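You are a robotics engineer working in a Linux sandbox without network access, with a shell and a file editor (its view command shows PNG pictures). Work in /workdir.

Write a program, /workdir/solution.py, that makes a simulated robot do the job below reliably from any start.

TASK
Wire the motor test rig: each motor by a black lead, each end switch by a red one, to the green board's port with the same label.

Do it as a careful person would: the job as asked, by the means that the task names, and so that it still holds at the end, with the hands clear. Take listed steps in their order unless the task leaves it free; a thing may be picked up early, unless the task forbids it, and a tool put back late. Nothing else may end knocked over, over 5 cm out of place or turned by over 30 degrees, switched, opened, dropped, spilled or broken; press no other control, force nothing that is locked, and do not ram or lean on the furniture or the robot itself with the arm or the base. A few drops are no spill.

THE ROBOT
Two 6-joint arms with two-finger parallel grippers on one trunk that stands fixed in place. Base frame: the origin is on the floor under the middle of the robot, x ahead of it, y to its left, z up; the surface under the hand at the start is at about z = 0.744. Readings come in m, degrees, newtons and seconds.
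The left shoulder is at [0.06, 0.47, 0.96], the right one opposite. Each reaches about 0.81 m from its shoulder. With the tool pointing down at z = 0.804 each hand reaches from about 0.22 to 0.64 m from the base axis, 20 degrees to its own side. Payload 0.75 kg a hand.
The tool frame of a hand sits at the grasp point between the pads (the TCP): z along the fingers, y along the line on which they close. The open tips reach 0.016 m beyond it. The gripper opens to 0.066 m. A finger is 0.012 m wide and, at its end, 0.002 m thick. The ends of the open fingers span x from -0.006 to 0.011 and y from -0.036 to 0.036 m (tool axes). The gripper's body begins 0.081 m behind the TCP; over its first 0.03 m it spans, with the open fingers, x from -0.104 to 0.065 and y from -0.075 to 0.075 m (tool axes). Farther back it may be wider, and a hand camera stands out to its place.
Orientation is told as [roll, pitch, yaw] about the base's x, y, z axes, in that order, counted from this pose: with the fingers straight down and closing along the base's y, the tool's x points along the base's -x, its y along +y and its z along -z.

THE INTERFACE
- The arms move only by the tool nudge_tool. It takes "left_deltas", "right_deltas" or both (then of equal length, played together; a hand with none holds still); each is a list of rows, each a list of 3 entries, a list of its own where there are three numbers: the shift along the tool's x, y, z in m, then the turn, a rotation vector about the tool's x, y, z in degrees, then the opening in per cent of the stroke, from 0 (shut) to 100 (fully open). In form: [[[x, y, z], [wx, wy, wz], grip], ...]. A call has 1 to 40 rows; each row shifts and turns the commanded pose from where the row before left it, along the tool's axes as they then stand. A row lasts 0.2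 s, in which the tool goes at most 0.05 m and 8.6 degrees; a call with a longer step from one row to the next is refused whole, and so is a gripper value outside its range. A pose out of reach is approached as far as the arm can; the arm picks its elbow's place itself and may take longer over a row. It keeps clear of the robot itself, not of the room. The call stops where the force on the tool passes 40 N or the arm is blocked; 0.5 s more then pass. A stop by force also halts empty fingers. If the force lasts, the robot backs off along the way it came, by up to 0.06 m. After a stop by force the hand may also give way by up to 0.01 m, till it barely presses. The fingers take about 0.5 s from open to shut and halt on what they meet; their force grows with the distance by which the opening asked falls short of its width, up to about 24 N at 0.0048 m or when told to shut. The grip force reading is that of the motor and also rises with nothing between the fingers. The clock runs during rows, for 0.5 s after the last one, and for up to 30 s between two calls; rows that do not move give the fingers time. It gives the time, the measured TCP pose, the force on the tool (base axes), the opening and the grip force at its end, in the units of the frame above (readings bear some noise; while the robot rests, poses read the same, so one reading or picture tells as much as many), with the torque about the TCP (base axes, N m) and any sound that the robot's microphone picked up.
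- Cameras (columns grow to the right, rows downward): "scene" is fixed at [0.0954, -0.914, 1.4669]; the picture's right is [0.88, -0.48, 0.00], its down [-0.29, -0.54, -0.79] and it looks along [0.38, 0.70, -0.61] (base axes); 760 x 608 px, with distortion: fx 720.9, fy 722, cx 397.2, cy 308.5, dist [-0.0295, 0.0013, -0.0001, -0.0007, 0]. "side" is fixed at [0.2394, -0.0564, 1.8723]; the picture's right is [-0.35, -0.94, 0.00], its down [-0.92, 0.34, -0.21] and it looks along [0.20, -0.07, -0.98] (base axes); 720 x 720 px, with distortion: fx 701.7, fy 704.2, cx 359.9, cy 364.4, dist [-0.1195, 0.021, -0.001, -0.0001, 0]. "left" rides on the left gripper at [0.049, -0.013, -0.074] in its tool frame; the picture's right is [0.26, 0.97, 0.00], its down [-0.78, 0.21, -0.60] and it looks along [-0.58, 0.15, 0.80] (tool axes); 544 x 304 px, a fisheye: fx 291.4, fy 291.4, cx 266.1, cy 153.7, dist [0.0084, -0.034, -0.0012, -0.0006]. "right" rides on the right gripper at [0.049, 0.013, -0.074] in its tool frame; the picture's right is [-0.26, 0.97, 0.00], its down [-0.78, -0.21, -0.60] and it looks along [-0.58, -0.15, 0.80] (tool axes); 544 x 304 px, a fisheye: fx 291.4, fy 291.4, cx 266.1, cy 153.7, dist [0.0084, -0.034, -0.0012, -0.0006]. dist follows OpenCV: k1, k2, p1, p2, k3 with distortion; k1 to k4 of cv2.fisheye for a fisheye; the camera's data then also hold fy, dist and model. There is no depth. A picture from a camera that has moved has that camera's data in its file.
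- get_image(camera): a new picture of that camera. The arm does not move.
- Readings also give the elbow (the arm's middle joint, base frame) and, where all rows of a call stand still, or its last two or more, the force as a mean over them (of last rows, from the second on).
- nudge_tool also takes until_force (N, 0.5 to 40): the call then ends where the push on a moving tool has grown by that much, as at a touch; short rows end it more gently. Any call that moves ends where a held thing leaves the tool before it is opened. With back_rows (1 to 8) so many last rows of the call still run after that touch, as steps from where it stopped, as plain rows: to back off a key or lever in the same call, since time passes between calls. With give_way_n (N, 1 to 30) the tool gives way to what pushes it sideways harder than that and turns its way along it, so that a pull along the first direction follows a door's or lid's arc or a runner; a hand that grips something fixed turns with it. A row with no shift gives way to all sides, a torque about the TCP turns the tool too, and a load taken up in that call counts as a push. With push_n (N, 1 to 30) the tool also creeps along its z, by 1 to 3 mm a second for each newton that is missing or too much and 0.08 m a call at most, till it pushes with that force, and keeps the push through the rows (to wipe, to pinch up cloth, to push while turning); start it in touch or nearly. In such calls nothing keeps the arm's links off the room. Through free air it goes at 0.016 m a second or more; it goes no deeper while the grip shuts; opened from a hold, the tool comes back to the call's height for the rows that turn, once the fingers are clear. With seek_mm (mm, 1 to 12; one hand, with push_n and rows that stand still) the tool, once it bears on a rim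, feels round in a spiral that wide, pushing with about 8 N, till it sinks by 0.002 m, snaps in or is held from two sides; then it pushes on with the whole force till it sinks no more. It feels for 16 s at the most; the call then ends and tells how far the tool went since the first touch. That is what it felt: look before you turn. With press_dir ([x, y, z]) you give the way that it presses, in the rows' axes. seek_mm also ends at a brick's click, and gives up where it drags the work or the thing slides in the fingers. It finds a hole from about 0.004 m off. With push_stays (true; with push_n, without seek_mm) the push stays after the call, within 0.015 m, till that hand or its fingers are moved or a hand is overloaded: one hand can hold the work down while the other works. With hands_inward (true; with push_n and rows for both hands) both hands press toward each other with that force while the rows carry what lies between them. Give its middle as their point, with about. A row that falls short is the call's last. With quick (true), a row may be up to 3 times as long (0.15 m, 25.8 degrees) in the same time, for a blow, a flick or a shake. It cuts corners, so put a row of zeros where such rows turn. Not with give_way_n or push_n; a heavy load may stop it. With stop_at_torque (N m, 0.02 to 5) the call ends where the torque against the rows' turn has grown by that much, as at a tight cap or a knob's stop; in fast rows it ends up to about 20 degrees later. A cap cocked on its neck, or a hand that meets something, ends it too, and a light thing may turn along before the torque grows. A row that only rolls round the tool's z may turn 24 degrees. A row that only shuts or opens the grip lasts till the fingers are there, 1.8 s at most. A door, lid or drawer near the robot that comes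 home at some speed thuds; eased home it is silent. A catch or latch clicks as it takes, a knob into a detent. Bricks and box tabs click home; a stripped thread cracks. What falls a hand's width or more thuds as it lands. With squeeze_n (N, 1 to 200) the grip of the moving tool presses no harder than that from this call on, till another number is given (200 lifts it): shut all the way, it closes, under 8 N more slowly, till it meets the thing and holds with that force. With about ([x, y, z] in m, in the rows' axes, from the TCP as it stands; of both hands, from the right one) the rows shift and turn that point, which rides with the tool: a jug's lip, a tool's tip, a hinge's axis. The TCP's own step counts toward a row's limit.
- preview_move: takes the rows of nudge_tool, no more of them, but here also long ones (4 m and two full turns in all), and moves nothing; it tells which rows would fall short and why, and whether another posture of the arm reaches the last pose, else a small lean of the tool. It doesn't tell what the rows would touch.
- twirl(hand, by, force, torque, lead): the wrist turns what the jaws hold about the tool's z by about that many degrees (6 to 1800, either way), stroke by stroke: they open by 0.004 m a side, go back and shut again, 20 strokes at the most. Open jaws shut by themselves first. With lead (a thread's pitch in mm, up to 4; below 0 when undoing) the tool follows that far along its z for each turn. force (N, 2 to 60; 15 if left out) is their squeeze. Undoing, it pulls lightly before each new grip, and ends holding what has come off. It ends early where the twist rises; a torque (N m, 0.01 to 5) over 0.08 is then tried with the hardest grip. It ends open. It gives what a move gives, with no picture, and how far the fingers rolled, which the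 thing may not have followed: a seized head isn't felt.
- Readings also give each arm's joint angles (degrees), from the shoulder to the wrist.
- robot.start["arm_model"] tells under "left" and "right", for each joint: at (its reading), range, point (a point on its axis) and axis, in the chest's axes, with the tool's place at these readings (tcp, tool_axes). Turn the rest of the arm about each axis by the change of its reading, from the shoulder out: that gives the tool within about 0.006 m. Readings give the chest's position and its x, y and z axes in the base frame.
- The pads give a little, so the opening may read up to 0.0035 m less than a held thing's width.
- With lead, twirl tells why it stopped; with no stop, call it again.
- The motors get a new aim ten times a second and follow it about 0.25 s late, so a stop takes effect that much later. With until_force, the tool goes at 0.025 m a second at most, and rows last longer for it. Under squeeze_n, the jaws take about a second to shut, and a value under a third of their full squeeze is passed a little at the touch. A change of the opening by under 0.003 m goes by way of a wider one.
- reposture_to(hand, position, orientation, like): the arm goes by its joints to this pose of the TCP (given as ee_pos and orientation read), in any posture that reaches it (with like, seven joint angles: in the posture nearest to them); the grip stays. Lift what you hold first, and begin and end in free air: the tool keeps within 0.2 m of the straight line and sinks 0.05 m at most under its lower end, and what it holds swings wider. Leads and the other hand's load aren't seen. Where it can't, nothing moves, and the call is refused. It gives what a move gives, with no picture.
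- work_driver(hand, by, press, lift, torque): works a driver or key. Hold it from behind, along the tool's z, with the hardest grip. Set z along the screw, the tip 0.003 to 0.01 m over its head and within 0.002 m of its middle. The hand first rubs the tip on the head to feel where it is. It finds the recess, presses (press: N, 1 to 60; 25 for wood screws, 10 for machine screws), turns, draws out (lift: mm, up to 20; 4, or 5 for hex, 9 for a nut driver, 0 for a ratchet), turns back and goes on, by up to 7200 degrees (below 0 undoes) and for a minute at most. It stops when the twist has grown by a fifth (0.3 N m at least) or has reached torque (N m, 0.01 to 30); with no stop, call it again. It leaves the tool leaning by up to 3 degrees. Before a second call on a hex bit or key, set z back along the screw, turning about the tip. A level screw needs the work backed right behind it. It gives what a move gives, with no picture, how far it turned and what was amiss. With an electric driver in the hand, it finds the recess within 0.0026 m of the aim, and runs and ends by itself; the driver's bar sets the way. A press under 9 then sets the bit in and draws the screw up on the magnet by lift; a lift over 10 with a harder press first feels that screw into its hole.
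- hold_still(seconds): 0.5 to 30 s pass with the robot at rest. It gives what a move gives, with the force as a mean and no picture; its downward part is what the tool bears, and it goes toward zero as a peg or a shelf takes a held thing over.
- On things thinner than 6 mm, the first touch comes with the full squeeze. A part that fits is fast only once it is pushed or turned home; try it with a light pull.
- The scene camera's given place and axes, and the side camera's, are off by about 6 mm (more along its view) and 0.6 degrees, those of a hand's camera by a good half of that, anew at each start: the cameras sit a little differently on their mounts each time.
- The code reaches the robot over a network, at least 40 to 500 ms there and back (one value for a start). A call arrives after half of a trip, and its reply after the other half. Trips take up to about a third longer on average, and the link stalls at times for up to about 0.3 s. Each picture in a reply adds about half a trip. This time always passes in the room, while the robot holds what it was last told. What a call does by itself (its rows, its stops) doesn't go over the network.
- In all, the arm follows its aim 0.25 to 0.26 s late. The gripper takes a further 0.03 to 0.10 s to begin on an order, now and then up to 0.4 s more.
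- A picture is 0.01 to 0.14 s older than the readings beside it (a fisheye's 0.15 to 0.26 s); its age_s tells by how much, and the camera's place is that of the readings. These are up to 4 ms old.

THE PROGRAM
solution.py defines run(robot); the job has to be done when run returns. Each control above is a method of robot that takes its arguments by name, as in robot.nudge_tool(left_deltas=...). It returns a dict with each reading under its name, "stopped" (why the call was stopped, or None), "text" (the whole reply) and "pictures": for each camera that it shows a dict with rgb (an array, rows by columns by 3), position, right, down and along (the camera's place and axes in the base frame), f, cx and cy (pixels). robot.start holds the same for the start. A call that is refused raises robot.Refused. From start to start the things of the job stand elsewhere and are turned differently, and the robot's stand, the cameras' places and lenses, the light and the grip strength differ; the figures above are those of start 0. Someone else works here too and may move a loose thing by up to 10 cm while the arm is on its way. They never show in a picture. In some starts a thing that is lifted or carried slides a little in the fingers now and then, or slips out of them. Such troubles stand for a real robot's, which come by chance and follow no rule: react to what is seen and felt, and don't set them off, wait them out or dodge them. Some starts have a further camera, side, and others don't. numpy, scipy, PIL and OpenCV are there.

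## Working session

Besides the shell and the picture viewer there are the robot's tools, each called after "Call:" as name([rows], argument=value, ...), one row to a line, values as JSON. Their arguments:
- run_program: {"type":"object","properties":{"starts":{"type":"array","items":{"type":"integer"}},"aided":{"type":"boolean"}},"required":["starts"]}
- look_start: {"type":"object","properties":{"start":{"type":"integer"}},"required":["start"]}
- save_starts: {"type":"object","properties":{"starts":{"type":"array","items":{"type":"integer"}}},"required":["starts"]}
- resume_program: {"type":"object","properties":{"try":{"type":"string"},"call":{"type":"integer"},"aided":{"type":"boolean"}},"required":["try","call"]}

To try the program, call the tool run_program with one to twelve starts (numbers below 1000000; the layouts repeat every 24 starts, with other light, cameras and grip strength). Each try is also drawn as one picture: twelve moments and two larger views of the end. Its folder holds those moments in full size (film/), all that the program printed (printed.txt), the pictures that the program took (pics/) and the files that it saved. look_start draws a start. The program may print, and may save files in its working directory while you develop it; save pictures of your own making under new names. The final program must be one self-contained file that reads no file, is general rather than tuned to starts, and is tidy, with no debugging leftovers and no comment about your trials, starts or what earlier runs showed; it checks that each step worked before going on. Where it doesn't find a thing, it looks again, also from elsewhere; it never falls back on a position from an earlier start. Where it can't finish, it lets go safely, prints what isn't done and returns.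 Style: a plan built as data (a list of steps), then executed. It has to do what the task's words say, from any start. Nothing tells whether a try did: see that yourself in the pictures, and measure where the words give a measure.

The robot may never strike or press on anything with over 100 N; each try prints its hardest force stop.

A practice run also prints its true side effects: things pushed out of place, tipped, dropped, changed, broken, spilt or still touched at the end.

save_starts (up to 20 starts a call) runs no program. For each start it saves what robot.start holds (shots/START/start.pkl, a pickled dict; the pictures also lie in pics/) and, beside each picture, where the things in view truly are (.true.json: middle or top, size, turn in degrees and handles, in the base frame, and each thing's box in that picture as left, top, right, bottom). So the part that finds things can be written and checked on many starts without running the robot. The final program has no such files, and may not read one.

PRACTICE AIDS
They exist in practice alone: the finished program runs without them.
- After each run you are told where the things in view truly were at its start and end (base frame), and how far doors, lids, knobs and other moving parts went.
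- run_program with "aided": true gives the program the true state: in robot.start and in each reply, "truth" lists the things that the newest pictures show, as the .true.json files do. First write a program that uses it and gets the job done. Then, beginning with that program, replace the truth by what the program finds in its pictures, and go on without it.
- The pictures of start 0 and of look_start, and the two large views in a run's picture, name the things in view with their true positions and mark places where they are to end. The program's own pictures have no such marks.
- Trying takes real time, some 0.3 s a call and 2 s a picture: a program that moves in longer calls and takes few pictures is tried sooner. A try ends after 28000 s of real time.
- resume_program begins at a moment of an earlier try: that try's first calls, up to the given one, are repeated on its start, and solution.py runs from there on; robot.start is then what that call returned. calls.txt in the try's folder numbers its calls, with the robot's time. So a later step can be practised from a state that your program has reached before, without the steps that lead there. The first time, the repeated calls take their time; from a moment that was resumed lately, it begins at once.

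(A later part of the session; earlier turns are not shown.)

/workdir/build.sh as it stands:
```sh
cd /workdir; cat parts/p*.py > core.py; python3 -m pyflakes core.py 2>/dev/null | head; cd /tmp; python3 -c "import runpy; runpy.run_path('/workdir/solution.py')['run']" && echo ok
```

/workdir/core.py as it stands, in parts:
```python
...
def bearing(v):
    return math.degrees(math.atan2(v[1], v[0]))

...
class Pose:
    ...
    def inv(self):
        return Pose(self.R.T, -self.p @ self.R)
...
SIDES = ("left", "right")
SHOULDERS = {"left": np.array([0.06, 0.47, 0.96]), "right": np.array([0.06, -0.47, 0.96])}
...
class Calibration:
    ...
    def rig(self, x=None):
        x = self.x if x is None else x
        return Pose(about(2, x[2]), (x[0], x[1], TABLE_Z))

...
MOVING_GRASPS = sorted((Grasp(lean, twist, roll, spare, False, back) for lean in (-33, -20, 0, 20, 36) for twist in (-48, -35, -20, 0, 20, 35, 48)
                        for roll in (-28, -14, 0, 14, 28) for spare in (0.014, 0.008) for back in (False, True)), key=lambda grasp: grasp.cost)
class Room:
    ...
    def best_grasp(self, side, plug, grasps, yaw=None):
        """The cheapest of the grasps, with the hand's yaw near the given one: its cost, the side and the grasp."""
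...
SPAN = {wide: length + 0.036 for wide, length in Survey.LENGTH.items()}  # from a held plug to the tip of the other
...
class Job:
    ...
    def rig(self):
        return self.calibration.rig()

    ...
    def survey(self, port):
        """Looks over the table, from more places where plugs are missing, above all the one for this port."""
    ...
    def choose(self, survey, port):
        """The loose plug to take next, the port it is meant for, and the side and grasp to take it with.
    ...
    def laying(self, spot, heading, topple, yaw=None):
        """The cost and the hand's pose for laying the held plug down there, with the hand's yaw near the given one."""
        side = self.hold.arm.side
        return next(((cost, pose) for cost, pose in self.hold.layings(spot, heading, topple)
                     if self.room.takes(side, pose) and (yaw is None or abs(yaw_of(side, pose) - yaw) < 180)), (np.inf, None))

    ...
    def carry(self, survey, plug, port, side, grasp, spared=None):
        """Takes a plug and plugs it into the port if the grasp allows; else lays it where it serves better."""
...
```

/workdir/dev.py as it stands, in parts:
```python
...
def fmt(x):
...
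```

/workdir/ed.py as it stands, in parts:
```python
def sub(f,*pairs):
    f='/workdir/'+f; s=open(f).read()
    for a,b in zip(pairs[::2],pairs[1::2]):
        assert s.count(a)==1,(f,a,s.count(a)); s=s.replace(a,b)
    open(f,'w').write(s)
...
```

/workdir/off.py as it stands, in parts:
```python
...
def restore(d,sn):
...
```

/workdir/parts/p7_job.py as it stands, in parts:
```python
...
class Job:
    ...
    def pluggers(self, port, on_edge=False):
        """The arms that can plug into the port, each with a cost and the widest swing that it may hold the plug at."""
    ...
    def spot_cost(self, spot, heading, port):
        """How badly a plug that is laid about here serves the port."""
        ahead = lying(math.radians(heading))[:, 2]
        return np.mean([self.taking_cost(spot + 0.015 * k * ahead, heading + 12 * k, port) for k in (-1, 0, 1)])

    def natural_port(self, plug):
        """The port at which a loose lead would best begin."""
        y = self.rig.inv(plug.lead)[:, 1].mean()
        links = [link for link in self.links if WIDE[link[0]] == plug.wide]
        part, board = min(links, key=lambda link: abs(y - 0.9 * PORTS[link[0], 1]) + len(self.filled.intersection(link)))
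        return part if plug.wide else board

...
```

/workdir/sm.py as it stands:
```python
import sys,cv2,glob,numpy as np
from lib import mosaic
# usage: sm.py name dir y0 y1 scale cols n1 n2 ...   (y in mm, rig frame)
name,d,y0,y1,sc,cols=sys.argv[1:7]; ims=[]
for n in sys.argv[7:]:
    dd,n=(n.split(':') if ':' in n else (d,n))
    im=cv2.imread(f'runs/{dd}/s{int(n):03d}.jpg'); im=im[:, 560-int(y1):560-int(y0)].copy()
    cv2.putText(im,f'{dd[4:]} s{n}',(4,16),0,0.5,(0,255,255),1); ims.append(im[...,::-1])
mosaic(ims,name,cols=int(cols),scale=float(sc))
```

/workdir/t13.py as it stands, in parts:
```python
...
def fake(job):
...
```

```bash
cd /workdir; sed -n 278,294p parts/p7_job.py; echo ......; sed -n 520,820p parts/p7_job.py
```

```text
    # ---- choosing
    def docks(self, port, on_edge=False):
        """The docks that a plug passes; it goes into the port at the last.

        A wide plug that is held on its edge is first set upright from the near side, with the hand leaning
        so little that it stays above the wiring when it is then turned along the rig."""
        roofed = any(port not in link and self.filled.intersection(link) and spans(link, PORTS[port, 1], 0.03) for link in self.links)
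        along = -90 * self.towards(port)
        yaws = [0] if not on_edge else [0, along] if WIDE[port] else [along]
        return [Dock(self.calibration, self.room, port, yaw, roofed, 38 if len(yaws) == 1 else 18) for yaw in yaws]

    def pluggers(self, port, on_edge=False):
        """The arms that can plug into the port, each with a cost and the widest swing that it may hold the plug at."""
        if (port, on_edge) not in self.room.pluggers:
            options = self.room.pluggers[port, on_edge] = {}
            for (cost, spare, steepest), side in itertools.product(((0, 0.025, 18), (3, 0.012, 30)), SIDES):
......
            aim = max(swing - 14, lean - 6)
            goal = behind(0, -np.interp(aim - lean, (-6, 15), (0.005, 0.006)), (swing + aim) / 2)
            arm.settle(goal.shifted(-(gap(goal, aim) + lag) * dock.frame.R[:, 0]), tries=1, step=0.003, free=False)
            lag = np.clip(lag + 0.6 * gap(arm.pose, aim), 0, 0.008)
            swing = next((less for less in np.arange(swing, lean - 20, -1) if gap(arm.pose, less) > 0), lean - 20)
            if swing < lean - 1:
                break
        arm.go(squeeze_n=200, rest=3)
        arm.settle(behind(0.001, 0.008, swing), tries=1, step=0.005)
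        hold.pose = swung(hold.pose, swing)

    def press_home(self, dock, lean):
        """Steps the upright plug down into the slot, anew where it lands on the rim, and pushes; tells whether it has snapped."""
        hold, arm, snaps = self.hold, self.hold.arm, self.hold.arm.heard.count("snap")
        over, tip = lambda z: dock.hand_at(z * UP, lean, hold.pose), lambda: dock.frame.inv(arm.pose(hold.tip))
        for within in (0.0009, 0.001, 0.0012, 0.0015, np.inf):
            arm.settle(over(0.009), tries=1)
            arm.look()
            arm.settle(over(0.0055), over(0.0025), tries=1, step=0.004)
            if np.abs(tip()[:2]).max() < within and arm.settle(over(-0.005), tries=1, step=0.002, free=False) and tip()[2] < -0.0023:
                break
        arm.go(rest=5, push_n=14, seek_mm=3, press_dir=(-UP @ arm.aim.R).tolist())
        return arm.heard.count("snap") > snaps

    def stand_up(self, dock, leans):
        """Swings the held plug till a look shows it about upright; gives the hand's lean for plugging it in."""
        hold, arm, lean = self.hold, self.hold.arm, leans[-1]
        for allowed in (5, 8, 11, 14):
            self.look_at_held()
            swing = swing_of(hold.pose)
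            if not leans[0] - 15 < swing < lean + FLATTEST + 8:
                break
            if not arm.go(dock.hand_at(dock.low, lean, hold.pose), step=0.025):
                raise Trouble(arm.hindrance)
            if swing <= lean + allowed:
                return np.clip(swing, leans[0], lean + 2)
            self.set_upright(dock, lean)
            self.back_off(dock, lean)
        raise Trouble("the plug can't be set upright")

    def back_off(self, dock, lean):
        self.hold.arm.go(*(dock.hand_at(tip, lean, self.hold.pose) for tip in (dock.low, dock.high)), step=0.025, rest=1)

    def plug_in(self, port):
        """Sets the held plug upright and pushes it into the port; after a miss, it may have toppled in the fingers."""
        hold, arm = self.hold, self.hold.arm
        *first, last = self.docks(port, hold.plug.shape.on_edge)
        self.look_at_held()
        for dock in first:
            with self.before_port(arm, dock, hold.pose) as leans:
                hold.port = port
                self.stand_up(dock, leans)
        with self.before_port(arm, last, hold.pose) as leans:
            hold.port = port
            for _ in range(3):
                if self.press_home(last, self.stand_up(last, leans)):
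                    self.filled.add(port)
                    self.room = Room(self.calibration, self.wall, self.filled, self.arches)
                    return self.let_go(hold.plug.shape.width + 0.01, -arm.pose.R[:, 2])
                hold.least_swing = -40
                arm.shift(0.015 * UP, 0.015 * UP, step=0.01, rest=1)
                arm.anchor()
                self.back_off(last, leans[-1])
        raise Trouble("the plug doesn't snap into the port")

    def draw_out(self, port, tail):
        """Takes a plug out of its port again, to lay its lead out afresh; tail is the plug at the other end, if known."""
        if not self.pluggers(port):
            raise Trouble("the port is out of reach")
        side, (_, swing) = min(self.pluggers(port).items(), key=lambda entry: entry[1])
        arm, dock, shape = self.arms[side], self.docks(port)[0], SHAPES[WIDE[port], False]
        with self.before_port(arm, dock, held_at(swing - FLATTEST, 0.011), gap=shape.width + 0.012) as leans:
            held = held_at(leans[-1], 0.011)
            seated = dock.hand_at(-NOSE * UP, leans[-1], held)
            plug = Plug(seated @ held, shape)
            plug.mate, plug.lead = tail, tail.lead[::-1] if tail else self.rig([(0.16, PORTS[port, 1] - 0.15 * self.towards(port), 0)])
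            arm.go(dock.hand_at(dock.low, leans[-1], held), step=0.025)
            arm.settle(seated @ Pose(p=[0, 0, -0.025]), tries=2)
            arm.look()
            self.grip(arm, plug, seated, 0)
            self.hold.port = port
            self.filled.discard(port)

    def laying(self, spot, heading, topple, yaw=None):
        """The cost and the hand's pose for laying the held plug down there, with the hand's yaw near the given one."""
        side = self.hold.arm.side
        return next(((cost, pose) for cost, pose in self.hold.layings(spot, heading, topple)
                     if self.room.takes(side, pose) and (yaw is None or abs(yaw_of(side, pose) - yaw) < 180)), (np.inf, None))

    def lifting(self, low, tail, lift, budget, heading=None):
        """The cost and the poses of the best arc up from a low pose; with a heading, the tail hangs so as to land flat along it."""
        hold, side = self.hold, self.hold.arm.side
        for cost, pitch, roll, spin in itertools.takewhile(lambda tilt: tilt[0] * lift < budget, TILTS):
            if heading is not None:
                spin -= hold.twist(*hold.arc(low, tail, lift, pitch, roll, 0, count=1), heading)
            if self.room.reaches(side, *hold.arc(low, tail, lift, pitch, roll, spin, count=1), 100):
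                way = [self.room.kept_off(pose) for pose in hold.arc(low, tail, lift, pitch, roll, spin)]
                if self.room.follows(side, [low] + way):
                    return cost * lift, way + [way[-1].shifted(0.06 * UP)] * (lift == HUNG)
        return np.inf, []

    def flight(self, up, goal, tail, lift, budget):
        """The cost and the two parts of the lead's way: up and across, and down to the goal."""
        hold, arm, ahead = self.hold, self.hold.arm, unit((goal(PINCH) - tail) * [1, 1, 0])
        cost, down = self.lifting(goal, tail - DRAG * ahead, lift, budget, bearing(ahead) if lift == HUNG else None)
        across = down and [drawn_in(arm.side, self.room.kept_off(pose), 0.58) for pose in arm.between(up[-1], down[-1], 16)]
        if not across or not self.room.follows(arm.side, across):
            return np.inf, None
        dip = max(angle(hold.nose(pose), UP) - 90 for pose in across)
        return cost + lift * max(dip, 0) / 8, (up + across, down[-2:0:-1] + [goal.shifted(0.015 * UP)])

    def best_lane(self, port, spared):
        """Where to lay the held lead: the tail's spot, the hand's last pose, and the way there if it is lifted on an arc."""
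        hold, arm, plug = self.hold, self.hold.arm, self.hold.plug
        origin, ups, topple = plug.mate.pose([0, 0, NOSE]) if plug.mate else plug.lead[-1], {}, (-1) ** len(self.shunned)
        origin = np.r_[origin[:2], TABLE_Z + THICK / 2]
        if hold.port is not None:
            origin = dragged(origin, self.rig(PORTS[hold.port]), REACH[plug.wide] + BODY)
        for lift, short in itertools.product((HUNG, PEELED), (0, 0.3, 0.6)) if hold.port is None else ():
            cost, up = self.lifting(arm.goal, origin + short * (plug.middle - origin), lift, np.inf)
            ups[lift] = cheapest([ups.get(lift, (np.inf, [])), (cost + 3 * short * lift, up)])
        best = (np.inf, None, self.laying(plug.middle, hold.heading, topple)[1] or hold.taken, None)
        for cost, tail, spot, lift in self.lanes(plug, port, spared, origin, hold.port is None and bool(ups[HUNG][1])):
            heading, forwards = bearing(spot - tail), (spot - tail)[1] * self.towards(port) > 0
            if cost > best[0]:
                break
            effort, up = ups.get(lift, (0, []))
            cost += effort if up else 0
            effort, goal = self.laying(spot, heading, topple) if np.linalg.norm(spot - SHOULDERS[arm.side]) < 0.76 else (np.inf, None)
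            if cost + effort < best[0]:
                cost += effort + (self.spot_cost(spot, heading, port) if forwards else self.spot_cost(tail, heading + 180, port))
                effort, way = self.flight(up, goal, tail, lift, best[0] - cost) if up else (0, None)
                best = cheapest([best, (cost + effort, tail, goal, way)])
        return best[1:]

    def lay_out(self, port, spared):
        """Lays the held lead straight and on top where it serves the port best."""
        arm = self.hold.arm
        arm.anchor()
        tail, goal, way = self.best_lane(port, spared)
        try:
            if way:
                if not (arm.go(*way[0], step=0.025, sweep=6, rest=10) and arm.go(*way[1], step=0.02, sweep=5, rest=1)):
                    raise Trouble(arm.hindrance)
                arm.settle(goal, tries=2)
                self.let_go(0.036, UP)
        finally:
            if self.hold:
                self.lay_down(goal)
        self.laid += [] if tail is None else [finely(np.array([tail, goal(PINCH)]), 0.005)]

    def swing_round(self, port):
        """Lays the free plug of a half-wired lead, with the lead still stretched, where it serves the port best."""
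        hold, arm, plug = self.hold, self.hold.arm, self.hold.plug
        loose, options = self.room.loose_points(plug), []
        for beyond, chord in itertools.product((-0.025, 0, 0.02), range(-70, 71, 5)):
            x, y, _ = PORTS[plug.tether] + (REACH[plug.wide] + beyond) * about(2, chord)[:, 0]
            spot = self.rig([x, y, THICK / 2])
            cost = np.linalg.norm(spot - plug.middle) / 0.08 + abs(beyond) / 0.02 + 4 * (chord * self.towards(port) < 0)
            for points, fine, near in zip(loose, (8, 3), (0.04, 0.028)):
                cost += fine * (np.linalg.norm(points - spot, axis=1).min(initial=1) < near)
            cost += 3 * any(np.linalg.norm(spot - other) < 0.025 for other in self.shunned)
            options += [(cost + abs(off) / 25, spot, chord + off, 1 if chord > 0 else -1) for off in range(-45, 46, 15) if 0.115 < x < self.wall - 0.04]
        best = (np.inf, hold.taken)
        for cost, spot, heading, topple in sorted(options, key=lambda option: option[0]):
            if cost > best[0]:
                break
            effort, goal = self.laying(spot, heading, topple, yaw_of(arm.side, hold.taken) + wrapped(heading - hold.heading))
            if goal:
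                best = cheapest([best, (cost + effort + self.spot_cost(spot, heading, port), goal)])
        self.lay_down(best[1])

    def lay_down(self, goal):
        arm = self.hold.arm
        try:
            self.travel(arm, goal.shifted(0.03 * UP))
            arm.settle(goal, tries=2)
        finally:
            self.let_go(0.036, UP)

    def put_away(self, port, spared=None):
        """Frees the hand of a plug that hasn't gone into a port."""
        if self.hold is None:
            return
        self.shunned.append(self.hold.plug.middle)
        if self.hold.arm.opening < 0.007:
            self.let_go(0.036, UP)
        elif self.hold.plug.tether is None:
            self.tally["laid", port] += spared is None
            self.lay_out(port, spared)
        else:
            self.swing_round(port)

    # ---- the steps of the plan
    def carry(self, survey, plug, port, side, grasp, spared=None):
        """Takes a plug and plugs it into the port if the grasp allows; else lays it where it serves better."""
        self.bystanders = [other.middle for other in survey.plugs if other.tether is None and other not in plug.ends]
        try:
            if self.pick(plug, side, grasp):
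                self.plug_in(port)
        except Trouble:
            self.shunned += [] if self.hold else [plug.middle]
            raise
        finally:
            self.put_away(port, spared)

    def advance(self, port):
        """One go at filling a port."""
        survey, tether = self.survey(port), self.partner[port]
        if tether not in self.filled:
            return self.carry(survey, *self.choose(survey, port))
        plug, grasp = survey.hanging_on(tether), None
        self.tally["tries", port] += 1
        if plug and self.tally["tries", port] <= 5:
            cost, side, grasp = self.straight_way(plug, port)
            if cost > 7:
                effort, other_side, other_grasp = self.moving_way(plug, port)
                _, side, grasp = cheapest([(cost, side, grasp), (effort + 7, other_side, other_grasp)])
        if grasp:
            return self.carry(survey, plug, port, side, grasp)
        self.tally["tries", port] = 0
        try:
            self.draw_out(tether, plug)
        finally:
            self.put_away(tether)

    def fill(self, *ports):
        """Goes on till these ports have their plugs, and so have all that were filled before."""
        self.wanted += ports
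        while not self.filled.issuperset(self.wanted):
            if self.goes_left == 0:
                raise Trouble("too many goes have failed")
            self.goes_left -= 1
            try:
                self.advance(next(port for port in self.wanted if port not in self.filled))
            except (Trouble, self.robot.Refused) as trouble:
                print("Another go is needed:", trouble)
            if any("pop" in arm.heard for arm in self.arms.values()):
                self.check_ports()

    def verify(self):
        """Looks at all ports, and fills those again that have lost their plug."""
        self.check_ports()
        while not self.filled.issuperset(self.wanted):
            self.fill()
            self.check_ports()

    def clear_hands(self):
        for arm in self.arms.values():
            self.park(arm)

    def give_up(self):
        """Lays down what is held and takes the hands out of the way, as far as that still works."""
        with contextlib.suppress(Trouble, self.robot.Refused):
            if self.hold:
                self.lay_down(self.hold.taken)
        with contextlib.suppress(Trouble, self.robot.Refused):
            if self.room:
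                self.clear_hands()

    def execute(self, plan):
        for step, *arguments in plan:
            getattr(self, step)(*arguments)


def port_name(port):
    x, y, _ = PORTS[port]
    kind = "board's" if port < len(BOARD_PORTS) else "motor's" if WIDE[port] else "switch's"
    return "the %s port %.0f mm %s of the rig's middle" % (kind, 1000 * abs(y), "left" if y > 0 else "right")


PREPARATION = [("find_rig",), ("calibrate", "left"), ("calibrate", "right"), ("read_labels",)]


def wiring_plan(links):
    """The steps that wire these pairs of a part's port and the board's port.

    The red leads come first, as the black ones will stand in front of their ports; both begin at the board,
    so that neither has to pass the other. The black leads follow from the middle outwards, each from its motor."""
    red = [link for link in links if not WIDE[link[0]]]
    black = sorted((link for link in links if WIDE[link[0]]), key=lambda link: abs(PORTS[link[0], 1]))
    ports = [board for _, board in red] + [switch for switch, _ in red[::-1]] + [port for link in black for port in link]
    return [("fill", port) for port in ports] + [("verify",), ("clear_hands",)]


def run(robot):
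    job = Job(robot)
    try:
        job.execute(PREPARATION)
        job.execute(wiring_plan(job.links))
    except (Trouble, robot.Refused) as trouble:
        print("Stopping:", trouble)
        job.give_up()
    missing = [port for port in range(len(PORTS)) if port not in job.filled]
    print("Not done: no plug is in " + ", ".join(map(port_name, missing)) if missing else "All six leads are wired.")
```

```bash
cd /workdir; cat parts/p6_room.py; cat dev.py; cat t27.py
```

```text
# ---------------------------------------------------------------- room for the hands
HAND_BOXES = [(-0.104, -0.03, 0.033, -0.16, -0.081), (-0.035, 0.03, 0.075, -0.111, -0.081),
              (0.03, 0.065, 0.026, -0.111, -0.06), (-0.04, 0.04, 0.04, -0.24, -0.111)]
HAND_POINTS = np.array([(x, y, z) for x0, x1, half, z0, z1 in HAND_BOXES for z in np.linspace(z0, z1, 9 if x0 > 0 else 2)
                        for x in np.linspace(x0, x1, 5) for y in np.linspace(-half, half, int(half / 0.009) + 1)])
FINGER_POINTS = np.vstack([FINGER_PARTS[0][:4] * (1 - s) + FINGER_PARTS[0][4:] * s for s in (0, 0.05, 0.1, 0.17, 0.25, 0.35, 0.5, 0.7, 1)]
                          + FINGER_PARTS[1:])
PLATFORM_X, PLATFORM_Z = 0.175, 0.83


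def finger_points(gap):
    one = FINGER_POINTS + [0, gap / 2, 0]
    return np.vstack([one, one * [1, -1, 1]])


def spans(link, y, margin):
    """Whether the lead between these two ports passes that y of the rig."""
    ys = PORTS[list(link), 1]
    return (y > ys.min() - margin) & (y < ys.max() + margin)


def dome(link, grid):
    """The heights within which the lead between two ports stands, whichever way it leans."""
    a, b = PORTS[list(link)] + BODY * UP
    share = (grid - a)[..., :2] @ (b - a)[:2] / np.sum((b - a)[:2] ** 2)
    chord = a + share[..., None] * (b - a)
    inside = 0.08 ** 2 * (1 - ((share - 0.5) / 0.6) ** 2) - np.sum((grid - chord)[..., :2] ** 2, -1)
    return np.where(inside > 0, chord[..., 2] + np.sqrt(np.abs(inside)), 0)


class Grasp:
    """A way to take a plug. A straight one holds it fit for plugging in; any other serves to move it."""
    def __init__(self, lean, twist, roll, spare, straight, back_to_front=False):
        self.swing, self.twist, self.spare, self.straight = 90 + lean, twist, spare, straight
        self.R = lying(0).T @ about(0, roll) @ tool(twist + (0 if back_to_front else 180), lean)
        self.pinch = np.array([-0.0015, 0, -0.014 + lean * 0.00005 if straight else -0.0105])
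        self.cost = abs(roll) / 8 + (0.014 - spare) * 150 + (abs(lean + 27) / 14 + abs(twist) / 7 if straight else abs(lean) / 40 + abs(twist) / 20)

    def pose(self, plug):
        return plug.pose @ Pose(self.R, self.pinch - self.R @ PINCH)

    def gap(self, plug):
        return SHAPES[plug.wide, False].width + self.spare + 0.02 * abs(math.sin(math.radians(self.twist)))


STRAIGHT_GRASPS = sorted((Grasp(lean, twist, roll, spare, True) for lean in (-35, -31, -27, -22, -16, -9, -2) for twist in (-20, -10, 0, 10, 20)
                          for roll in (-14, -7, 0, 7, 14) for spare in (0.014, 0.008)), key=lambda grasp: grasp.cost)
PLAIN_GRASPS = [Grasp(lean, 0, roll, 0.014, True) for lean, roll in ((-27, 0), (-27, 10), (-27, -10), (-12, 0), (-12, 10), (-12, -10))]
MOVING_GRASPS = sorted((Grasp(lean, twist, roll, spare, False, back) for lean in (-33, -20, 0, 20, 36) for twist in (-48, -35, -20, 0, 20, 35, 48)
                        for roll in (-28, -14, 0, 14, 28) for spare in (0.014, 0.008) for back in (False, True)), key=lambda grasp: grasp.cost)


class Room:
    """What the hands must keep clear of: the wall, the rig with its wiring, and the loose leads."""
    CELL, CORNER = 0.002, np.array([-0.16, -0.44])

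    def __init__(self, calibration, wall, filled=(), arches=(), plugs=()):
        self.rig, self.reaches, self.wall, self.plugs = calibration.rig(), calibration.reaches, wall, plugs
        self.pluggers = {}
        grid = plane_grid(self.CORNER[0], -self.CORNER[0], self.CORNER[1], -self.CORNER[1], 0, self.CELL)
        hard, soft = floor_height(grid).astype(np.float32), np.zeros(grid.shape[:2], np.float32)
        for port in filled:
            x, y = np.moveaxis(np.abs(grid[..., :2] - PORTS[port, :2]), -1, 0)
            hard[(x < 0.007) & (y < 0.01)] = PORTS[port, 2] + BODY + 0.006
            soft = np.maximum(soft, ((x < 0.11) & (y < 0.14) & (grid[..., 0] > -0.07)) * np.float32(PORTS[port, 2] + 0.07))
        self.wiring = np.max([np.zeros_like(soft)] + [dome(link, grid) for link in arches], 0).astype(np.float32)
        grow = lambda heights, cells: cv2.dilate(heights, cv2.getStructuringElement(cv2.MORPH_ELLIPSE, (2 * cells + 1,) * 2))
        self.near, self.far = grow(hard, 1), np.maximum(grow(hard, 4), THICK)
        self.aloft = np.maximum(grow(np.maximum(np.maximum(hard, self.wiring) + 0.01, soft), 9), 0.022)

    def clearance(self, points, heights):
        """The least height of the points above a map."""
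        P = self.rig.inv(points)
        i, j = np.clip((P[:, :2] - self.CORNER) / self.CELL + 0.5, 0, np.array(heights.shape) - 1).astype(int).T
        return float(np.min(P[:, 2] - heights[i, j]))

    def off_wall(self, pose):
        return self.wall - self.rig.inv(pose(np.vstack([HAND_POINTS, finger_points(0.04)])))[:, 0].max()

    def fits(self, pose):
        points = pose(HAND_POINTS)
        return (self.off_wall(pose) > 0.007 and self.clearance(points, self.far) > 0.004
                and not np.any((points[:, 0] < PLATFORM_X + 0.005) & (points[:, 2] < PLATFORM_Z + 0.005)))

    def takes(self, side, pose):
        return self.reaches(side, pose) and self.fits(pose) and self.clearance(pose(HAND_POINTS), self.wiring) > -0.01

    def loose_points(self, but=None):
        """Points on the tops of the loose plugs and of their leads."""
        plugs = [plug for plug in self.plugs if plug is not but]
        leads = [plug.lead for plug in plugs if but is None or plug is not but.mate]
        leads = [lead[:-1] + s * np.diff(lead, axis=0) + LEAD_RADIUS * UP for lead in leads for s in (0, 0.33, 0.67)]
        return [np.vstack([np.zeros((0, 3))] + part) for part in ([plug.pose(np.vstack([plug.shape.top, plug.shape.nose])) for plug in plugs], leads)]

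    @staticmethod
    def crowding(pose, gap, loose):
        """The cost of what lies under or between the fingers."""
        cost = 0.0
        for points, price in zip(loose, (7, 4)):
            x, y, z = pose.inv(points).T
            depth = PINCH[2] - z
            outside = np.max([-depth, -0.0006 - 0.36 * depth - x, x - 0.0089 - 0.2 * depth, np.abs(y) - gap / 2 - 0.0033 - 0.43 * depth], 0)
            cost += price * np.clip(1 - outside.min(initial=1) / 0.005, 0, 1.5)
        return cost

    def grasp_pose(self, side, plug, grasp):
        """The hand's pose for that grasp, or None where it has no room or is out of reach."""
        pose = grasp.pose(plug)
        if not self.reaches(side, pose):
            return None
        lift = max(0.0005 - self.clearance(pose(finger_points(grasp.gap(plug))), self.near), 0)
        pose = pose.shifted(lift * UP)
        return pose if lift < (0.0035 if grasp.straight else 0.0055) and self.fits(pose) else None

    def best_grasp(self, side, plug, grasps, yaw=None):
        """The cheapest of the grasps, with the hand's yaw near the given one: its cost, the side and the grasp."""
        best, loose = (np.inf, None, None), self.loose_points(plug)
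        for grasp in grasps if np.linalg.norm(plug.middle - SHOULDERS[side]) < 0.8 else ():
            pose = grasp.cost < best[0] and self.grasp_pose(side, plug, grasp)
            if pose and (yaw is None or abs(yaw_of(side, pose) - yaw) < 180):
                cost = grasp.cost + self.crowding(pose, grasp.gap(plug), loose) + 200 * max(0.015 - self.off_wall(pose), 0)
                cost += 400 * (pose.p[2] - grasp.pose(plug).p[2]) + 40 * max(stretch(side, pose) - 0.565, 0)
                cost += 60 * max(-self.clearance(pose(HAND_POINTS), self.wiring), 0)
                best = cheapest([best, (cost, side, grasp)])
        return best

    def viewpoints(self, arm, point, distance):
        """Poses from which the arm's camera sees a point between its open fingers, each with its cost."""
        ray, roll = unit(np.array([-0.012, 0, 0.02]) - arm.mount.p), joints_of(arm.side, arm.read)[5]
        for yaw, lean in itertools.product(range(-180, 180, 30), (-30, -20, -10, 0, 10, 20)):
            R = tool(yaw, lean)
            pose = Pose(R, point - R @ (arm.mount.p + distance * ray))
            back = 1.2 * max(-self.clearance(pose(finger_points(STROKE)), self.aloft), 0)
            pose = pose.shifted(-back * R @ ray)
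            if self.reaches(arm.side, pose) and self.fits(pose) and self.off_wall(pose) > 0.02:
                yield angle(R @ ray, -UP) / 10 + abs(joints_of(arm.side, pose)[5] - roll) / 90 + back / 0.02, pose

    def way(self, arm, goal, load):
        """Poses that lead straight up, over all that stands between, and straight down to the goal."""
        start = arm.goal
        roll = abs(joints_of(arm.side, start)[5] - joints_of(arm.side, goal)[5])
        count = int(max(np.linalg.norm(goal.p - start.p) / 0.025, roll / 7.5, angle(start.R[:, 2], goal.R[:, 2]) / 7.5)) + 1
        poses = [start] + arm.between(start, goal, count)
        points = np.vstack([HAND_POINTS, finger_points(arm.opening), load])
        for i, pose in enumerate(poses):
            margin = min(0.025, self.off_wall(start) + 0.01 * i, self.off_wall(goal) + 0.01 * (count - i))
            poses[i] = pose.shifted(self.rig.R[:, 0] * min(self.off_wall(pose) - margin, 0))
        heights = [pose.p[2] + max(-self.clearance(pose(points), self.aloft), 0) for pose in poses]
        for i, pose in enumerate(poses):
            pose = pose.shifted((max(h - 0.012 * max(abs(i - j) - 1, 0) for j, h in enumerate(heights)) - pose.p[2]) * UP)
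            for _ in range(12):
                q = joints_of(arm.side, pose)
                inward = unit((SHOULDERS[arm.side] - pose.p + HAND * pose.R[:, 2]) * [1, 1, 0])
                pose = pose.shifted(max(stretch(arm.side, pose) - LONGEST, 0) * inward + 0.008 * UP * (q[4] < 12 or abs(q[3]) > 75))
            poses[i] = pose
        return poses + [goal]

    def kept_off(self, pose):
        return pose.shifted(self.rig.R[:, 0] * min(self.off_wall(pose) - 0.012, 0))

    def follows(self, side, poses):
        """Whether the arm reaches all these poses, its wrist turning smoothly from each to the next."""
        return (all(self.reaches(side, pose, 100) for pose in poses)
                and np.abs(np.diff([joints_of(side, pose) for pose in poses], axis=0)).max() < 45)

"""dev harness: logs to log.txt, pictures with fits, state pickles for resume"""
import sys,time,pickle,os,traceback,functools
import numpy as np, cv2, core
from core import *
np.set_printoptions(precision=1,suppress=True,linewidth=220)
LOG=None; ST=dict(n=0,last=None,fits=[],depth=0,t=0,truth=None,t0=time.time())
def log(*a):
    global LOG
    if LOG is None: LOG=open('log.txt','w',buffering=1)
    print(*a,file=LOG)
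def fmt(x):
    if isinstance(x,Pose): n=x.R[:,2]; return f'P{x.p*1000}b{np.degrees(np.arctan2(n[0],n[2])):.0f}'
    if isinstance(x,Plug):
        n=x.pose.R[:,2]; return f"{'B' if x.wide else 'r'}{'e'*x.shape.on_edge}{CAL[0].rig().inv(x.middle)*1000}h{np.degrees(np.arctan2(n[1],n[0])):.0f}"
    if isinstance(x,Arm): return x.side
    if isinstance(x,Dock): return 'edge' if abs(x.mouth.R[0,0])<0.5 else 'flat'
    if isinstance(x,(tuple,list)): return '('+','.join(fmt(y) for y in x)+')'
    if isinstance(x,float): return f'{x:.3g}'
    if isinstance(x,np.ndarray): return str(x*1000) if x.size==3 else 'arr'
    if isinstance(x,Grasp): return f'G{"s" if x.straight else "m"}{x.swing}t{x.twist}c{x.cost:.1f}'
    return str(x)
CAL=[None]; FILM=[1]; LIMIT=[4200]
class Spy:
    def __init__(s,robot): s.robot=robot; s.start=robot.start; s.Refused=robot.Refused
    def __getattr__(s,name):
        if name.startswith('__'): raise AttributeError(name)
        def f(**k):
            if time.time()-ST['t0']>LIMIT[0] and name!='get_image': raise RuntimeError('watchdog')
            r=getattr(s.robot,name)(**k); ST['n']+=1; ST['truth']=r.get('truth') or ST['truth']; ST['t']=r.get('t',ST['t'])
            if r.get('heard') or r.get('stopped'): log(f"  ! #{ST['n']} {name} heard={r.get('heard')} stopped={str(r.get('stopped')).replace('it sank and bears again, or is held from two sides; the commanded pose is now t','sank').replace('stopped in ','')[:70]}",*[v for a,v in r.items() if 'went since' in a and 'stopped' not in a])
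            if name=='nudge_tool' and ('short' in r['text'] or 'reach' in r['text']): log('  TEXT',[l for l in r['text'].split('\n') if 'short' in l or 'reach' in l])
            if name in('nudge_tool','reposture_to'):
                h=k.get('hand') or ('left' if 'left_deltas' in k else 'right')
                log(f"    #{ST['n']}",name[:3],h[0],len(k.get(h+'_deltas',[])),{a:b for a,b in k.items() if a in('push_n','squeeze_n','seek_mm')} or '',r[h+'_ee_pos'],r[h+'_orientation'],'F',r[h+'_wrist_force'],'op',r[h+'_opening'],'q',r[h+'_joint angles'][4:],'t',r['t'])
            return r
        return f
def flush():
    if ST['last']:
        n,v=ST['last']; cv2.imwrite(f'p{n:03d}.png',v.rgb[...,::-1]); im=cv2.resize(v.rgb,None,fx=2,fy=2,interpolation=cv2.INTER_CUBIC)
        for f in ST['fits']:
            for u,g,sh in zip(f.u,f.good,f.shown):
                if sh: cv2.circle(im,tuple(int(x) for x in np.round((u+.5)*2-.5)),1,(0,255,255) if g else (255,0,255),-1)
        if ST['fits']: cv2.imwrite(f'd{n:03d}.jpg',im[...,::-1])
        pickle.dump(slim(v),open(f'p{n:03d}.pkl','wb'))
    ST['last']=None; ST['fits']=[]
def slim(v): return dict(pose=v.pose,tool=v.tool,f=v.f,c=v.c,k=v.k,fingers=np.packbits(v.fingers),rig=CAL[0].rig(),truth=v.truth,n=v.n)
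def loadview(d,n):
    s=pickle.load(open(f'{d}/p{n:03d}.pkl','rb')); rgb=cv2.imread(f'{d}/p{n:03d}.png')[...,::-1].copy(); R=s['pose'].R
    v=View(dict(rgb=rgb,right=R[:,0],down=R[:,1],along=R[:,2],position=s['pose'].p,f=s['f'][0],fy=s['f'][1],cx=s['c'][0],cy=s['c'][1],dist=s['k'][:4],model='fisheye'))
    v.tool=s['tool']; v.fingers=np.unpackbits(s['fingers']).reshape(rgb.shape[:2]); v.blocked=np.maximum(v.rim,cv2.dilate(v.fingers,np.ones((5,5)))); v.rigpose=s['rig']; v.truth=s['truth']; v.n=n
    return v
def truth_near(p):
    c=[t for t in ST['truth'] or [] if 'plug' in t['name']]
    if not c: return ''
    t=min(c,key=lambda t:np.linalg.norm(np.array(t['centre'])-p)); return f"TRUE d{(np.array(t['centre'])-p)*1000} yaw {t['yaw']} tilt {t['tilt']}"
def held_truth(arm):
    h=ST['job'].hold
    if not h or h.arm is not arm or not ST['truth']: return ()
    P=arm.pose@h.pose; return truth_near(P([0,0,(NOSE-BODY)/2])),f'mine tilt {angle(P.R[:,2],-UP):.0f}'
def ortho(S,step=0.001,x0=-0.1,x1=0.34,y0=-0.56,y1=0.56):
    g=plane_grid(x0,x1,y0,y1,0.004,step); P=S.rig(g); im=np.zeros(g.shape,np.float32); best=np.full(g.shape[:2],9.)
    for v in S.views:
        u=v.project(P); d=np.where(v.shows(u),np.linalg.norm(P-v.pose.p,axis=-1),9); m=d<best; im[m]=v.sample(u,v.rgb.astype(np.float32))[m]; best=np.minimum(best,d)
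    im=np.ascontiguousarray(im[::-1,::-1].astype(np.uint8))
    def px(Q):
        q=S.rig.inv(Q); return np.round(np.stack([(y1-q[...,1])/step,(x1-q[...,0])/step],-1)).astype(np.int32)
    for k,p in enumerate(S.plugs):
        c=(0,255,255) if p.wide else (255,255,0)
        cv2.line(im,tuple(px(p.middle)),tuple(px(p.pose([0,0,0.02]))),(0,0,255),1); cv2.putText(im,f'{k} {p.score:.2f}',tuple(px(p.middle)+[-20,-12]),0,0.4,c,1)
        for q in p.lead: cv2.circle(im,tuple(px(q)),1,tuple(int(x) for x in np.random.default_rng(min(k,S.plugs.index(p.mate)) if p.mate in S.plugs else k+50).integers(80,255,3)),-1)
    return im
def hook():
    def wrap(owner,name,after):
        f=getattr(owner,name)
        @functools.wraps(f)
        def g(*a,**k):
            r=f(*a,**k); after(r,*a); return r
        setattr(owner,name,g)
    def looked(v,arm,*a):
        flush(); v.n=ST['n']; v.truth=ST['truth']; ST['last']=(ST['n'],v)
        log(f"    #{ST['n']} look {arm.side[0]}",v.rig and f'{v.rig.count} {v.rig.share:.2f} s{v.rig.strain:.0f} {v.rig.moved[:3]*1000}','pinch',CAL[0].rig().inv(v.tool(PINCH))*1000,*held_truth(arm))
    wrap(Arm,'look',looked)
    def inhand(f,v,shape,*a):
        guess=ST['job'].hold.pose
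        ST['fits'].append(f); h=v.tool.inv@f.pose; log(f"   held#{v.n} b{np.degrees(np.arctan2(h.R[0,2],h.R[2,2])):.0f} pinch{h.inv(PINCH)[::2]*1000} sc {f.score:.2f}",'EDGE'*shape.on_edge,f"(guess b{np.degrees(np.arctan2(guess.R[0,2],guess.R[2,2])):.0f} {guess.inv(PINCH)[::2]*1000})")
    wrap(core,'plug_in_hand',inhand)
    def atrest(f,v,shape,guess,*a):
        ST['fits'].append(f); log(f'   rest#{v.n} {fmt(Plug(f.pose,f.model))} tilt{f.pose.R[2,1:]*57.3} moved{(f.pose.p-guess.p)*1000} sc {f.score:.2f}')
    wrap(core,'plug_at_rest',atrest)
    def surveyed(S,job,port):
        log(f"   survey s{ST['n']:03d} views {len(S.views)} plugs {len(S.plugs)} mated {sum(p.mate is not None for p in S.plugs)} wall {S.wall:.3f} minscore {min([p.score for p in S.plugs],default=0):.2f} norig {sum(v.rig is None for v in S.views)}",[(p.tether,fmt(p)) for p in S.plugs if p.tether is not None]); cv2.imwrite(f"s{ST['n']:03d}.jpg",ortho(S)[...,::-1])
        pickle.dump(dict(views=[v.n for v in S.views],plugs=[(p.pose,p.wide) for p in S.plugs]),open(f"s{ST['n']:03d}.pkl",'wb'))
    wrap(Job,'survey',surveyed)
    def settled(r,arm,*a):
        goal=a[-1]
        log('     err',(arm.pose(PINCH)-goal(PINCH))*1000,'goal',CAL[0].rig().inv(goal(PINCH))*1000)
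    wrap(Arm,'settle',settled)
    def went(r,arm,*goals):
        if FILM[0] and len(goals)>14 and ST.get('film') and ST['job'].hold and goals[-1].p[2]>1.05:
            ST['film']=0; cv2.imwrite(f"h{ST['n']:03d}.jpg",arm.robot.get_image(camera='scene')['pictures']['scene']['rgb'][...,::-1])
    wrap(Arm,'go',went)
    wrap(core,'break_in',lambda r,v,lead,c: log(f'   break#{v.n} at{CAL[0].rig().inv(c)[:2]*1000} from{CAL[0].rig().inv(lead[0])[:2]*1000} {r:.2f}'))
    wrap(core,'slot_lightness',lambda r,v,rig,port: r is not None and r<0.75 and log(f'   slot#{v.n} {port} {r:.2f}'))
    ml=core.match_labels
    def labels(views,rig):
        r=ml(views,rig); log('   hues',len(views),np.array([np.degrees(np.angle(label_hue(views,rig,l))) for l in LABELS]),r)
        return r or (len(views)>3 and [(10,5),(11,4),(6,0),(7,2),(8,1),(9,3)])
    core.match_labels=labels
    for name in 'advance choose pick grip set_upright press_home plug_in lay_out swing_round read_labels check_ports draw_out overlap'.split():
        def make(name,f):
            def g(self,*a):
                if name=='advance':
                    pickle.dump({k:v for k,v in self.__dict__.items() if k not in('robot','arms')}|dict(arms={s:{k:v for k,v in x.__dict__.items() if k!='robot'} for s,x in self.arms.items()}),open(f"st{ST['n']:03d}.pkl",'wb'))
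                if name not in('choose','overlap','grip'): log(f"> #{ST['n']} {name}{fmt(a[:1] if name=='plug_in' else a)}",f"t={ST['t']:.0f} real={time.time()-ST['t0']:.0f} filled={sorted(self.filled)}" if name=='advance' else '')
                if name=='lay_out': ST['film']=1
                try: r=f(self,*a)
                except Trouble as e:
                    log(f"< #{ST['n']} {name} TROUBLE {e}"); ST['troubles']=ST.get('troubles',0)+(name=='advance')
                    if ST['troubles']>=ST.get('most',99): raise RuntimeError('too many troubles')
                    raise
                if name=='overlap': r and log(f"   overlap {fmt(a[1:])} {r:.2f}")
                elif r is not None: log(f"< {name} {fmt(r)}")
                if name=='lay_out': log('   lane',self.laid and self.rig.inv(self.laid[-1][[0,-1]])[:,:2].ravel()*1000)
                if name=='set_upright': h=self.hold; log(f'   upright b{swing_of(h.pose):.0f}')
                if name=='grip': h=self.hold; log('   grasp',h.arm.side,f'swing{swing_of(h.pose):.0f} tw{a[3]} roll{np.degrees(h.taken.R[2,1]):.0f}','op',h.arm.opening)
                if name=='check_ports': log('   filled',sorted(self.filled))
                if name=='read_labels': log('   links',self.links)
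                return r
            return g
        if hasattr(Job,name): setattr(Job,name,make(name,getattr(Job,name)))
def start(robot,state=None):
    hook(); r=Spy(robot)
    if state:
        r.start=robot.hold_still(seconds=0.5); ST['n']=int(state[-7:-4])+1
    job=Job(r)
    if state:
        d=pickle.load(open(state,'rb'))
        for s,x in d.pop('arms').items(): job.arms[s].__dict__.update(x)
        job.__dict__.update(d)
    CAL[0]=job.calibration; ST['job']=job
    return job
def finish(job):
    flush()
    for c in ('scene','side'):
        try: cv2.imwrite(f'end_{c}.jpg',job.robot.get_image(camera=c)['pictures'][c]['rgb'][...,::-1])
        except Exception: pass
    print('filled',len(job.filled),f"t={ST['t']:.0f} real={time.time()-ST['t0']:.0f} cpu={time.process_time():.0f}")
def play(robot,state=None,goes=26,most=99,plan=None):
    ST['most']=most
    import threading; t=threading.Timer(LIMIT[0]+200,lambda: os._exit(3)); t.daemon=True; t.start()
    job=start(robot,state); job.goes_left=goes; core.print=log
    try:
        if not state: job.execute(PREPARATION)
        job.wanted=[]; job.execute(plan or wiring_plan(job.links))
    except Exception: log(traceback.format_exc()); print(traceback.format_exc()[-300:])
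    finish(job)
import sys,off,dev,core,t13,time,glob,numpy as np
from core import *
from dev import fmt
for a in sys.argv[1:]:
    d,sn,port=a.split(':'); port=int(port); job,views=off.restore('runs/'+d,int(sn)); S=off.survey(job,views); rec=t13.fake(job); job.hold=None
    t=time.time(); c=job.choose(S,port); print(a,fmt(c),end=' '); t13.W[0]=c[0].shape.width-0.001; n=len(job.laid)
    job.carry(S,*c); print([ (job.rig.inv(l[[0,-1]])[:,:2].ravel()*1000).round() for l in job.laid[n:]],f'top{max(a.p[2] for s,a in rec):.2f} {time.time()-t:.0f}s')
```

```bash
cd /workdir; cat ed.py; python3 - <<'EOF'
from ed import *
f='parts/p7_job.py'
sub(f,'''    def natural_port(self, plug):''','''    def handover_cost(self, spot, port):
        """How badly a plug that is laid here serves for the other arm to take the lead over, if only that one reaches the port."""
        if self.hold.arm.side in self.pluggers(port):
            return np.inf
        return min((10 + max(np.linalg.norm((spot - SHOULDERS[side])[:2]) - 0.64, 0) / 0.01 for side in self.pluggers(port)), default=np.inf)

    def natural_port(self, plug):''')
sub(f,'''                cost += effort + (self.spot_cost(spot, heading, port) if forwards else self.spot_cost(tail, heading + 180, port))
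''','''                head = (spot, heading) if forwards else (tail, heading + 180)
                cost += effort + min(self.spot_cost(*head, port), self.handover_cost(spot, port))
''')
EOF
sh build.sh; (python3 t27.py 030_start22:484:7 030_start22:549:7 > o1.txt 2>&1 &  python3 t27.py 030_start22:717:7 030_start22:39:5 > o2.txt 2>&1; wait); cat o1.txt o2.txt; ls runs/030_start22/s*.jpg; TR=1 python3 stats.py 030_start22 | head -60
```

```text
def sub(f,*pairs):
    f='/workdir/'+f; s=open(f).read()
    for a,b in zip(pairs[::2],pairs[1::2]):
        assert s.count(a)==1,(f,a,s.count(a)); s=s.replace(a,b)
    open(f,'w').write(s)
def cut(f,start,end,new):
    f='/workdir/'+f; s=open(f).read(); assert s.count(start)==1,(start,s.count(start)); i=s.index(start); j=s.index(end,i+1) if end else len(s)
    open(f,'w').write(s[:i]+new+s[j:])
ok
030_start22:484:7 (B[267.3 -41.7   6.3]h-92,7,right,Gm57t-35c2.6,None) [array([303., 308., 245., -58.])] top1.02 26s
030_start22:549:7 (B[ 224.4 -270.2    6. ]h-97,7,right,Gm90t0c0.0,None) [array([ 249.,   96.,  223., -268.])] top1.01 34s
030_start22:717:7 (B[ 235.2 -194.4    5.8]h88,7,right,Gm90t0c0.0,None) [array([ 245., -300.,  136.,   53.])] top1.17 37s
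Traceback (most recent call last):
  File "/workdir/t27.py", line 5, in <module>
    d,sn,port=a.split(':'); port=int(port); job,views=off.restore('runs/'+d,int(sn)); S=off.survey(job,views); rec=t13.fake(job); job.hold=None
                                                      ~~~~~~~~~~~^^^^^^^^^^^^^^^^^^^
  File "/workdir/off.py", line 14, in restore
    views=[dev.loadview(d,n) for n in pickle.load(open(f'{d}/s{sn:03d}.pkl','rb'))['views']]
                                                  ~~~~^^^^^^^^^^^^^^^^^^^^^^^^^^^
FileNotFoundError: [Errno 2] No such file or directory: 'runs/030_start22/s039.pkl'
runs/030_start22/s048.jpg
runs/030_start22/s087.jpg
runs/030_start22/s1012.jpg
runs/030_start22/s1080.jpg
runs/030_start22/s121.jpg
runs/030_start22/s217.jpg
runs/030_start22/s251.jpg
runs/030_start22/s324.jpg
runs/030_start22/s353.jpg
runs/030_start22/s419.jpg
runs/030_start22/s484.jpg
runs/030_start22/s515.jpg
runs/030_start22/s549.jpg
runs/030_start22/s582.jpg
runs/030_start22/s615.jpg
runs/030_start22/s648.jpg
runs/030_start22/s680.jpg
runs/030_start22/s717.jpg
runs/030_start22/s752.jpg
runs/030_start22/s786.jpg
runs/030_start22/s825.jpg
runs/030_start22/s863.jpg
runs/030_start22/s903.jpg
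runs/030_start22/s937.jpg
== runs/030_start22/log.txt
#31 P5: s048 v8 n12/12 ov0.97 TOP pick B132,-34h81Gm90t0c0.0 R90 LAY179,-510,245,-146
#70 P5: s087 v8 n12/12 ov1.00 TOP pick B249,-146h85Gm57t-20c1.8 R70 LAY135,-360,157,9
#104 P5: s121 v8 n12/12 pick r130,67h-89Gs88t0c2.7 R88 T91/86 91/14/70 T55/53 91/14/58 UP38 T55/53 T3/13 40/10/59 T1/0 T1/1 T1/0 T1/0 T1/1 T6/1 43/10/58 T5/3 T8/3 T8/4 snap[-1,0,-4]
#200 P4: s217 v8 n11/10 pick r103,-487h110Gm90t0c0.0 R90 LAY201,-180,266,-513
#233 P4: s251 v8 n11/10 ov-0.96 pick r169,-222h116Gs68t0c2.1 R63 64/18/73 62/17/64 UP38 37/16/60 snap[0,1,-5]
#307 P11: s324 v8 n10/8 pick r187,-136h-47Gs63t0c0.0 ! the fingers hold no plug
#336 P11: s353 v8 n10/8 pick r198,-158h-23Gs74t0c0.8 R68 70/16/70 81/17/77 UP34e 28/13/70 snap[0,0,-5]
#402 P10: s419 v8 n9/8 pick r120,197h96Gs59t0c1.2 R62 T89/95 56/17/76 T19/18 58/17/67 UP38 T19/20 T2/5 38/17/65 T2/0 T2/0 T2/0 snap[0,0,-5]
#467 P7: s484 v8 n8/8 pick B268,-42h-91Gm57t-35c2.6 R-123 LAY287,216,223,-148
#498 P7: s515 v8 n8/8 pick B227,-155h-80Gm90t0c0.0 R90 LAY255,101,223,-268
#532 P7: s549 v8 n8/8 pick B224,-270h-97Gm90t0c0.0 R90 LAY243,-18,223,-388
#565 P7: s582 v8 n8/8 pick B129,-337h-94Gm90t0c0.0 R90 LAY135,-120,135,-490
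#598 P7: s615 v8 n8/8 pick B224,-389h-95Gm90t0c0.0 R90 LAY237,-168,223,-538
#631 P7: s648 v8 n8/8 pick B151,-145h90Gm90t0c0.0 R90 LAY135,-492,135,-122
#663 P7: s680 v8 n8/8 pick B192,-58h86Gm90t0c0.0 R90 LAY179,-390,179,-20
#700 P7: s717 v8 n8/8 pick B137,-120h92Gm90t0c0.0 R90 LAY179,-510,135,-143
#735 P7: s752 v8 n8/8 pick B204,-368h-84Gm90t0c0.0 R90 LAY174,-50,135,-418
#769 P7: s786 v8 n8/8 ov1.00 ov-1.00 TOP pick B135,-423h-98Gm90t0c0.0 R90 LAY175,-60,245,-418
#808 P7: s825 v8 n8/8 ov-1.00 ov1.00 TOP pick B176,-80h104Gm90t0c0.0 R90 LAY135,-450,222,-90
#846 P7: s863 v8 n8/8 ov1.00 ov-1.00 TOP pick B227,-89h77Gm90t0c0.0 R70 LAY179,-240,157,129
#886 P7: s903 v8 n8/8 pick B162,127h96Gm57t0c0.8 L-123 LAY162,-11,135,358
#920 P7: s937 v8 n8/8 pick B135,360h94Gs63t0c0.0 L63 T91/92 62/16/76 T25/25 64/16/61 UP38 T24/27 T3/7 33/14/65 T2/0 T2/1 T2/1 T2/1 T2/1 snap[0,-1,-5]
#995 P2: s1012 v8 n7/6 pick B159,12h-77Gs88t0c1.8 R88 T87/81 91/12/69 T56/53 94/12/64 UP38 T56/56 T8/14 44/9/61 T6/5 T6/4 snap[-1,0,-4]
#1063 P8: s1080 v8 n6/6 pick B223,-541h-90Gs63t0c0.0 R63 T90/90 63/15/77 T25/25 78/16/62 UP38 T25/40 T2/7 36/14/63 T2/0 T1/0 T1/0 T1/0 T1/0 T2/1 35/13/60 T2/0 T2/0 snap[0,0,-4]
#1150 P1:
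```

```bash
cd /workdir; cat > t28.py <<'EOF'
import sys,off,dev,core,t13,time,numpy as np
from core import *
from dev import fmt
d,sn,port=sys.argv[1].split(':'); port=int(port); job,views=off.restore('runs/'+d,int(sn)); S=off.survey(job,views); rec=t13.fake(job); job.hold=None
print('rig',job.rig.p,bearing(job.rig.R[:,0]),job.pluggers(port),job.wall,SPAN)
for p in S.plugs: print(fmt(p),[fmt(job.room.best_grasp(s,p,MOVING_GRASPS)) for s in SIDES],[round(float(np.linalg.norm((p.middle-SHOULDERS[s])[:2])),3) for s in SIDES])
c=job.choose(S,port); t13.W[0]=c[0].shape.width-0.001
L=Job.lanes
def lanes(self,*a):
    r=L(self,*a); print(len(r),a[-1])
    k=0
    for i,(cost,tail,spot,lift) in enumerate(r):
        h=self.handover_cost(spot,port)
        if (h<14 and np.linalg.norm(spot-SHOULDERS['right'])<0.76) and k<15: k+=1; print(i,f'{cost:.1f} h{h:.1f}',self.rig.inv(tail)[:2]*1000,self.rig.inv(spot)[:2]*1000,lift,self.laying(spot,bearing(spot-tail),1)[0])
    return r
Job.lanes=lanes
job.carry(S,*c); print([ (job.rig.inv(l[[0,-1]])[:,:2].ravel()*1000).round() for l in job.laid[-1:]])
EOF
python3 t28.py 030_start22:484:7; python3 sm.py a 030_start22 0 560 0.9 3 484 549
```

```text
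rig [ 0.4 -0.1  0.7] -0.11361851561067725 {'left': (0.0, 94)} 0.3200000000000002 {True: 0.372, False: 0.34199999999999997}
B[161.4  10.9   6.5]h88 ['(inf,None,None)', '(0.318,right,Gm90t0c0.0)'] [0.756, 0.588]
B[290.1 421.    5.7]h75 ['(3.33,left,Gm57t-48c3.2)', '(inf,None,None)'] [0.628, 0.97]
B[267.3 -41.7   6.3]h-92 ['(inf,None,None)', '(2.58,right,Gm57t-35c2.6)'] [0.865, 0.65]
B[300.7 305.1   5.5]h76 ['(inf,None,None)', '(inf,None,None)'] [0.68, 0.889]
B[192.3 -57.6   6.3]h87 ['(inf,None,None)', '(0,right,Gm90t0c0.0)'] [0.829, 0.577]
B[ 128.8 -337.3    5.7]h-94 ['(inf,None,None)', '(0,right,Gm90t0c0.0)'] [1.036, 0.439]
B[201.8  83.6   5.4]h-104 ['(inf,None,None)', '(0.973,right,Gm57t0c0.8)'] [0.729, 0.665]
B[ 161.7 -405.6    6.5]h-96 ['(inf,None,None)', '(0,right,Gm90t0c0.0)'] [1.112, 0.477]
2739 True
29 3.4 h13.9 [179. 480.] [157.  108.7] 1.0 inf
32 3.4 h14.0 [157. 480.] [157. 108.] 1.0 inf
33 3.4 h13.8 [201. 480.] [157.  110.6] 1.0 inf
38 3.5 h13.9 [135. 480.] [157.  108.7] 1.0 0.0
39 3.5 h13.6 [223. 480.] [157.  113.9] 1.0 inf
43 3.6 h13.9 [223. 450.] [135.   88.6] 1.0 inf
44 3.6 h13.2 [245. 480.] [157.  118.6] 1.0 0.7
54 3.8 h13.5 [245. 450.] [135.   94.6] 1.0 inf
78 4.5 h11.8 [179. 510.] [157.  138.7] 1.0 inf
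80 4.5 h11.7 [201. 510.] [157.  140.6] 1.0 inf
81 4.5 h11.8 [157. 510.] [157. 138.] 1.0 inf
82 4.6 h11.4 [223. 510.] [157.  143.9] 1.0 inf
84 4.6 h11.8 [135. 510.] [157.  138.7] 1.0 inf
87 4.7 h11.1 [245. 510.] [157.  148.6] 1.0 inf
89 4.7 h12.4 [157. 480.] [135.  108.7] 1.0 inf
[array([303., 308., 245., -58.])]
```

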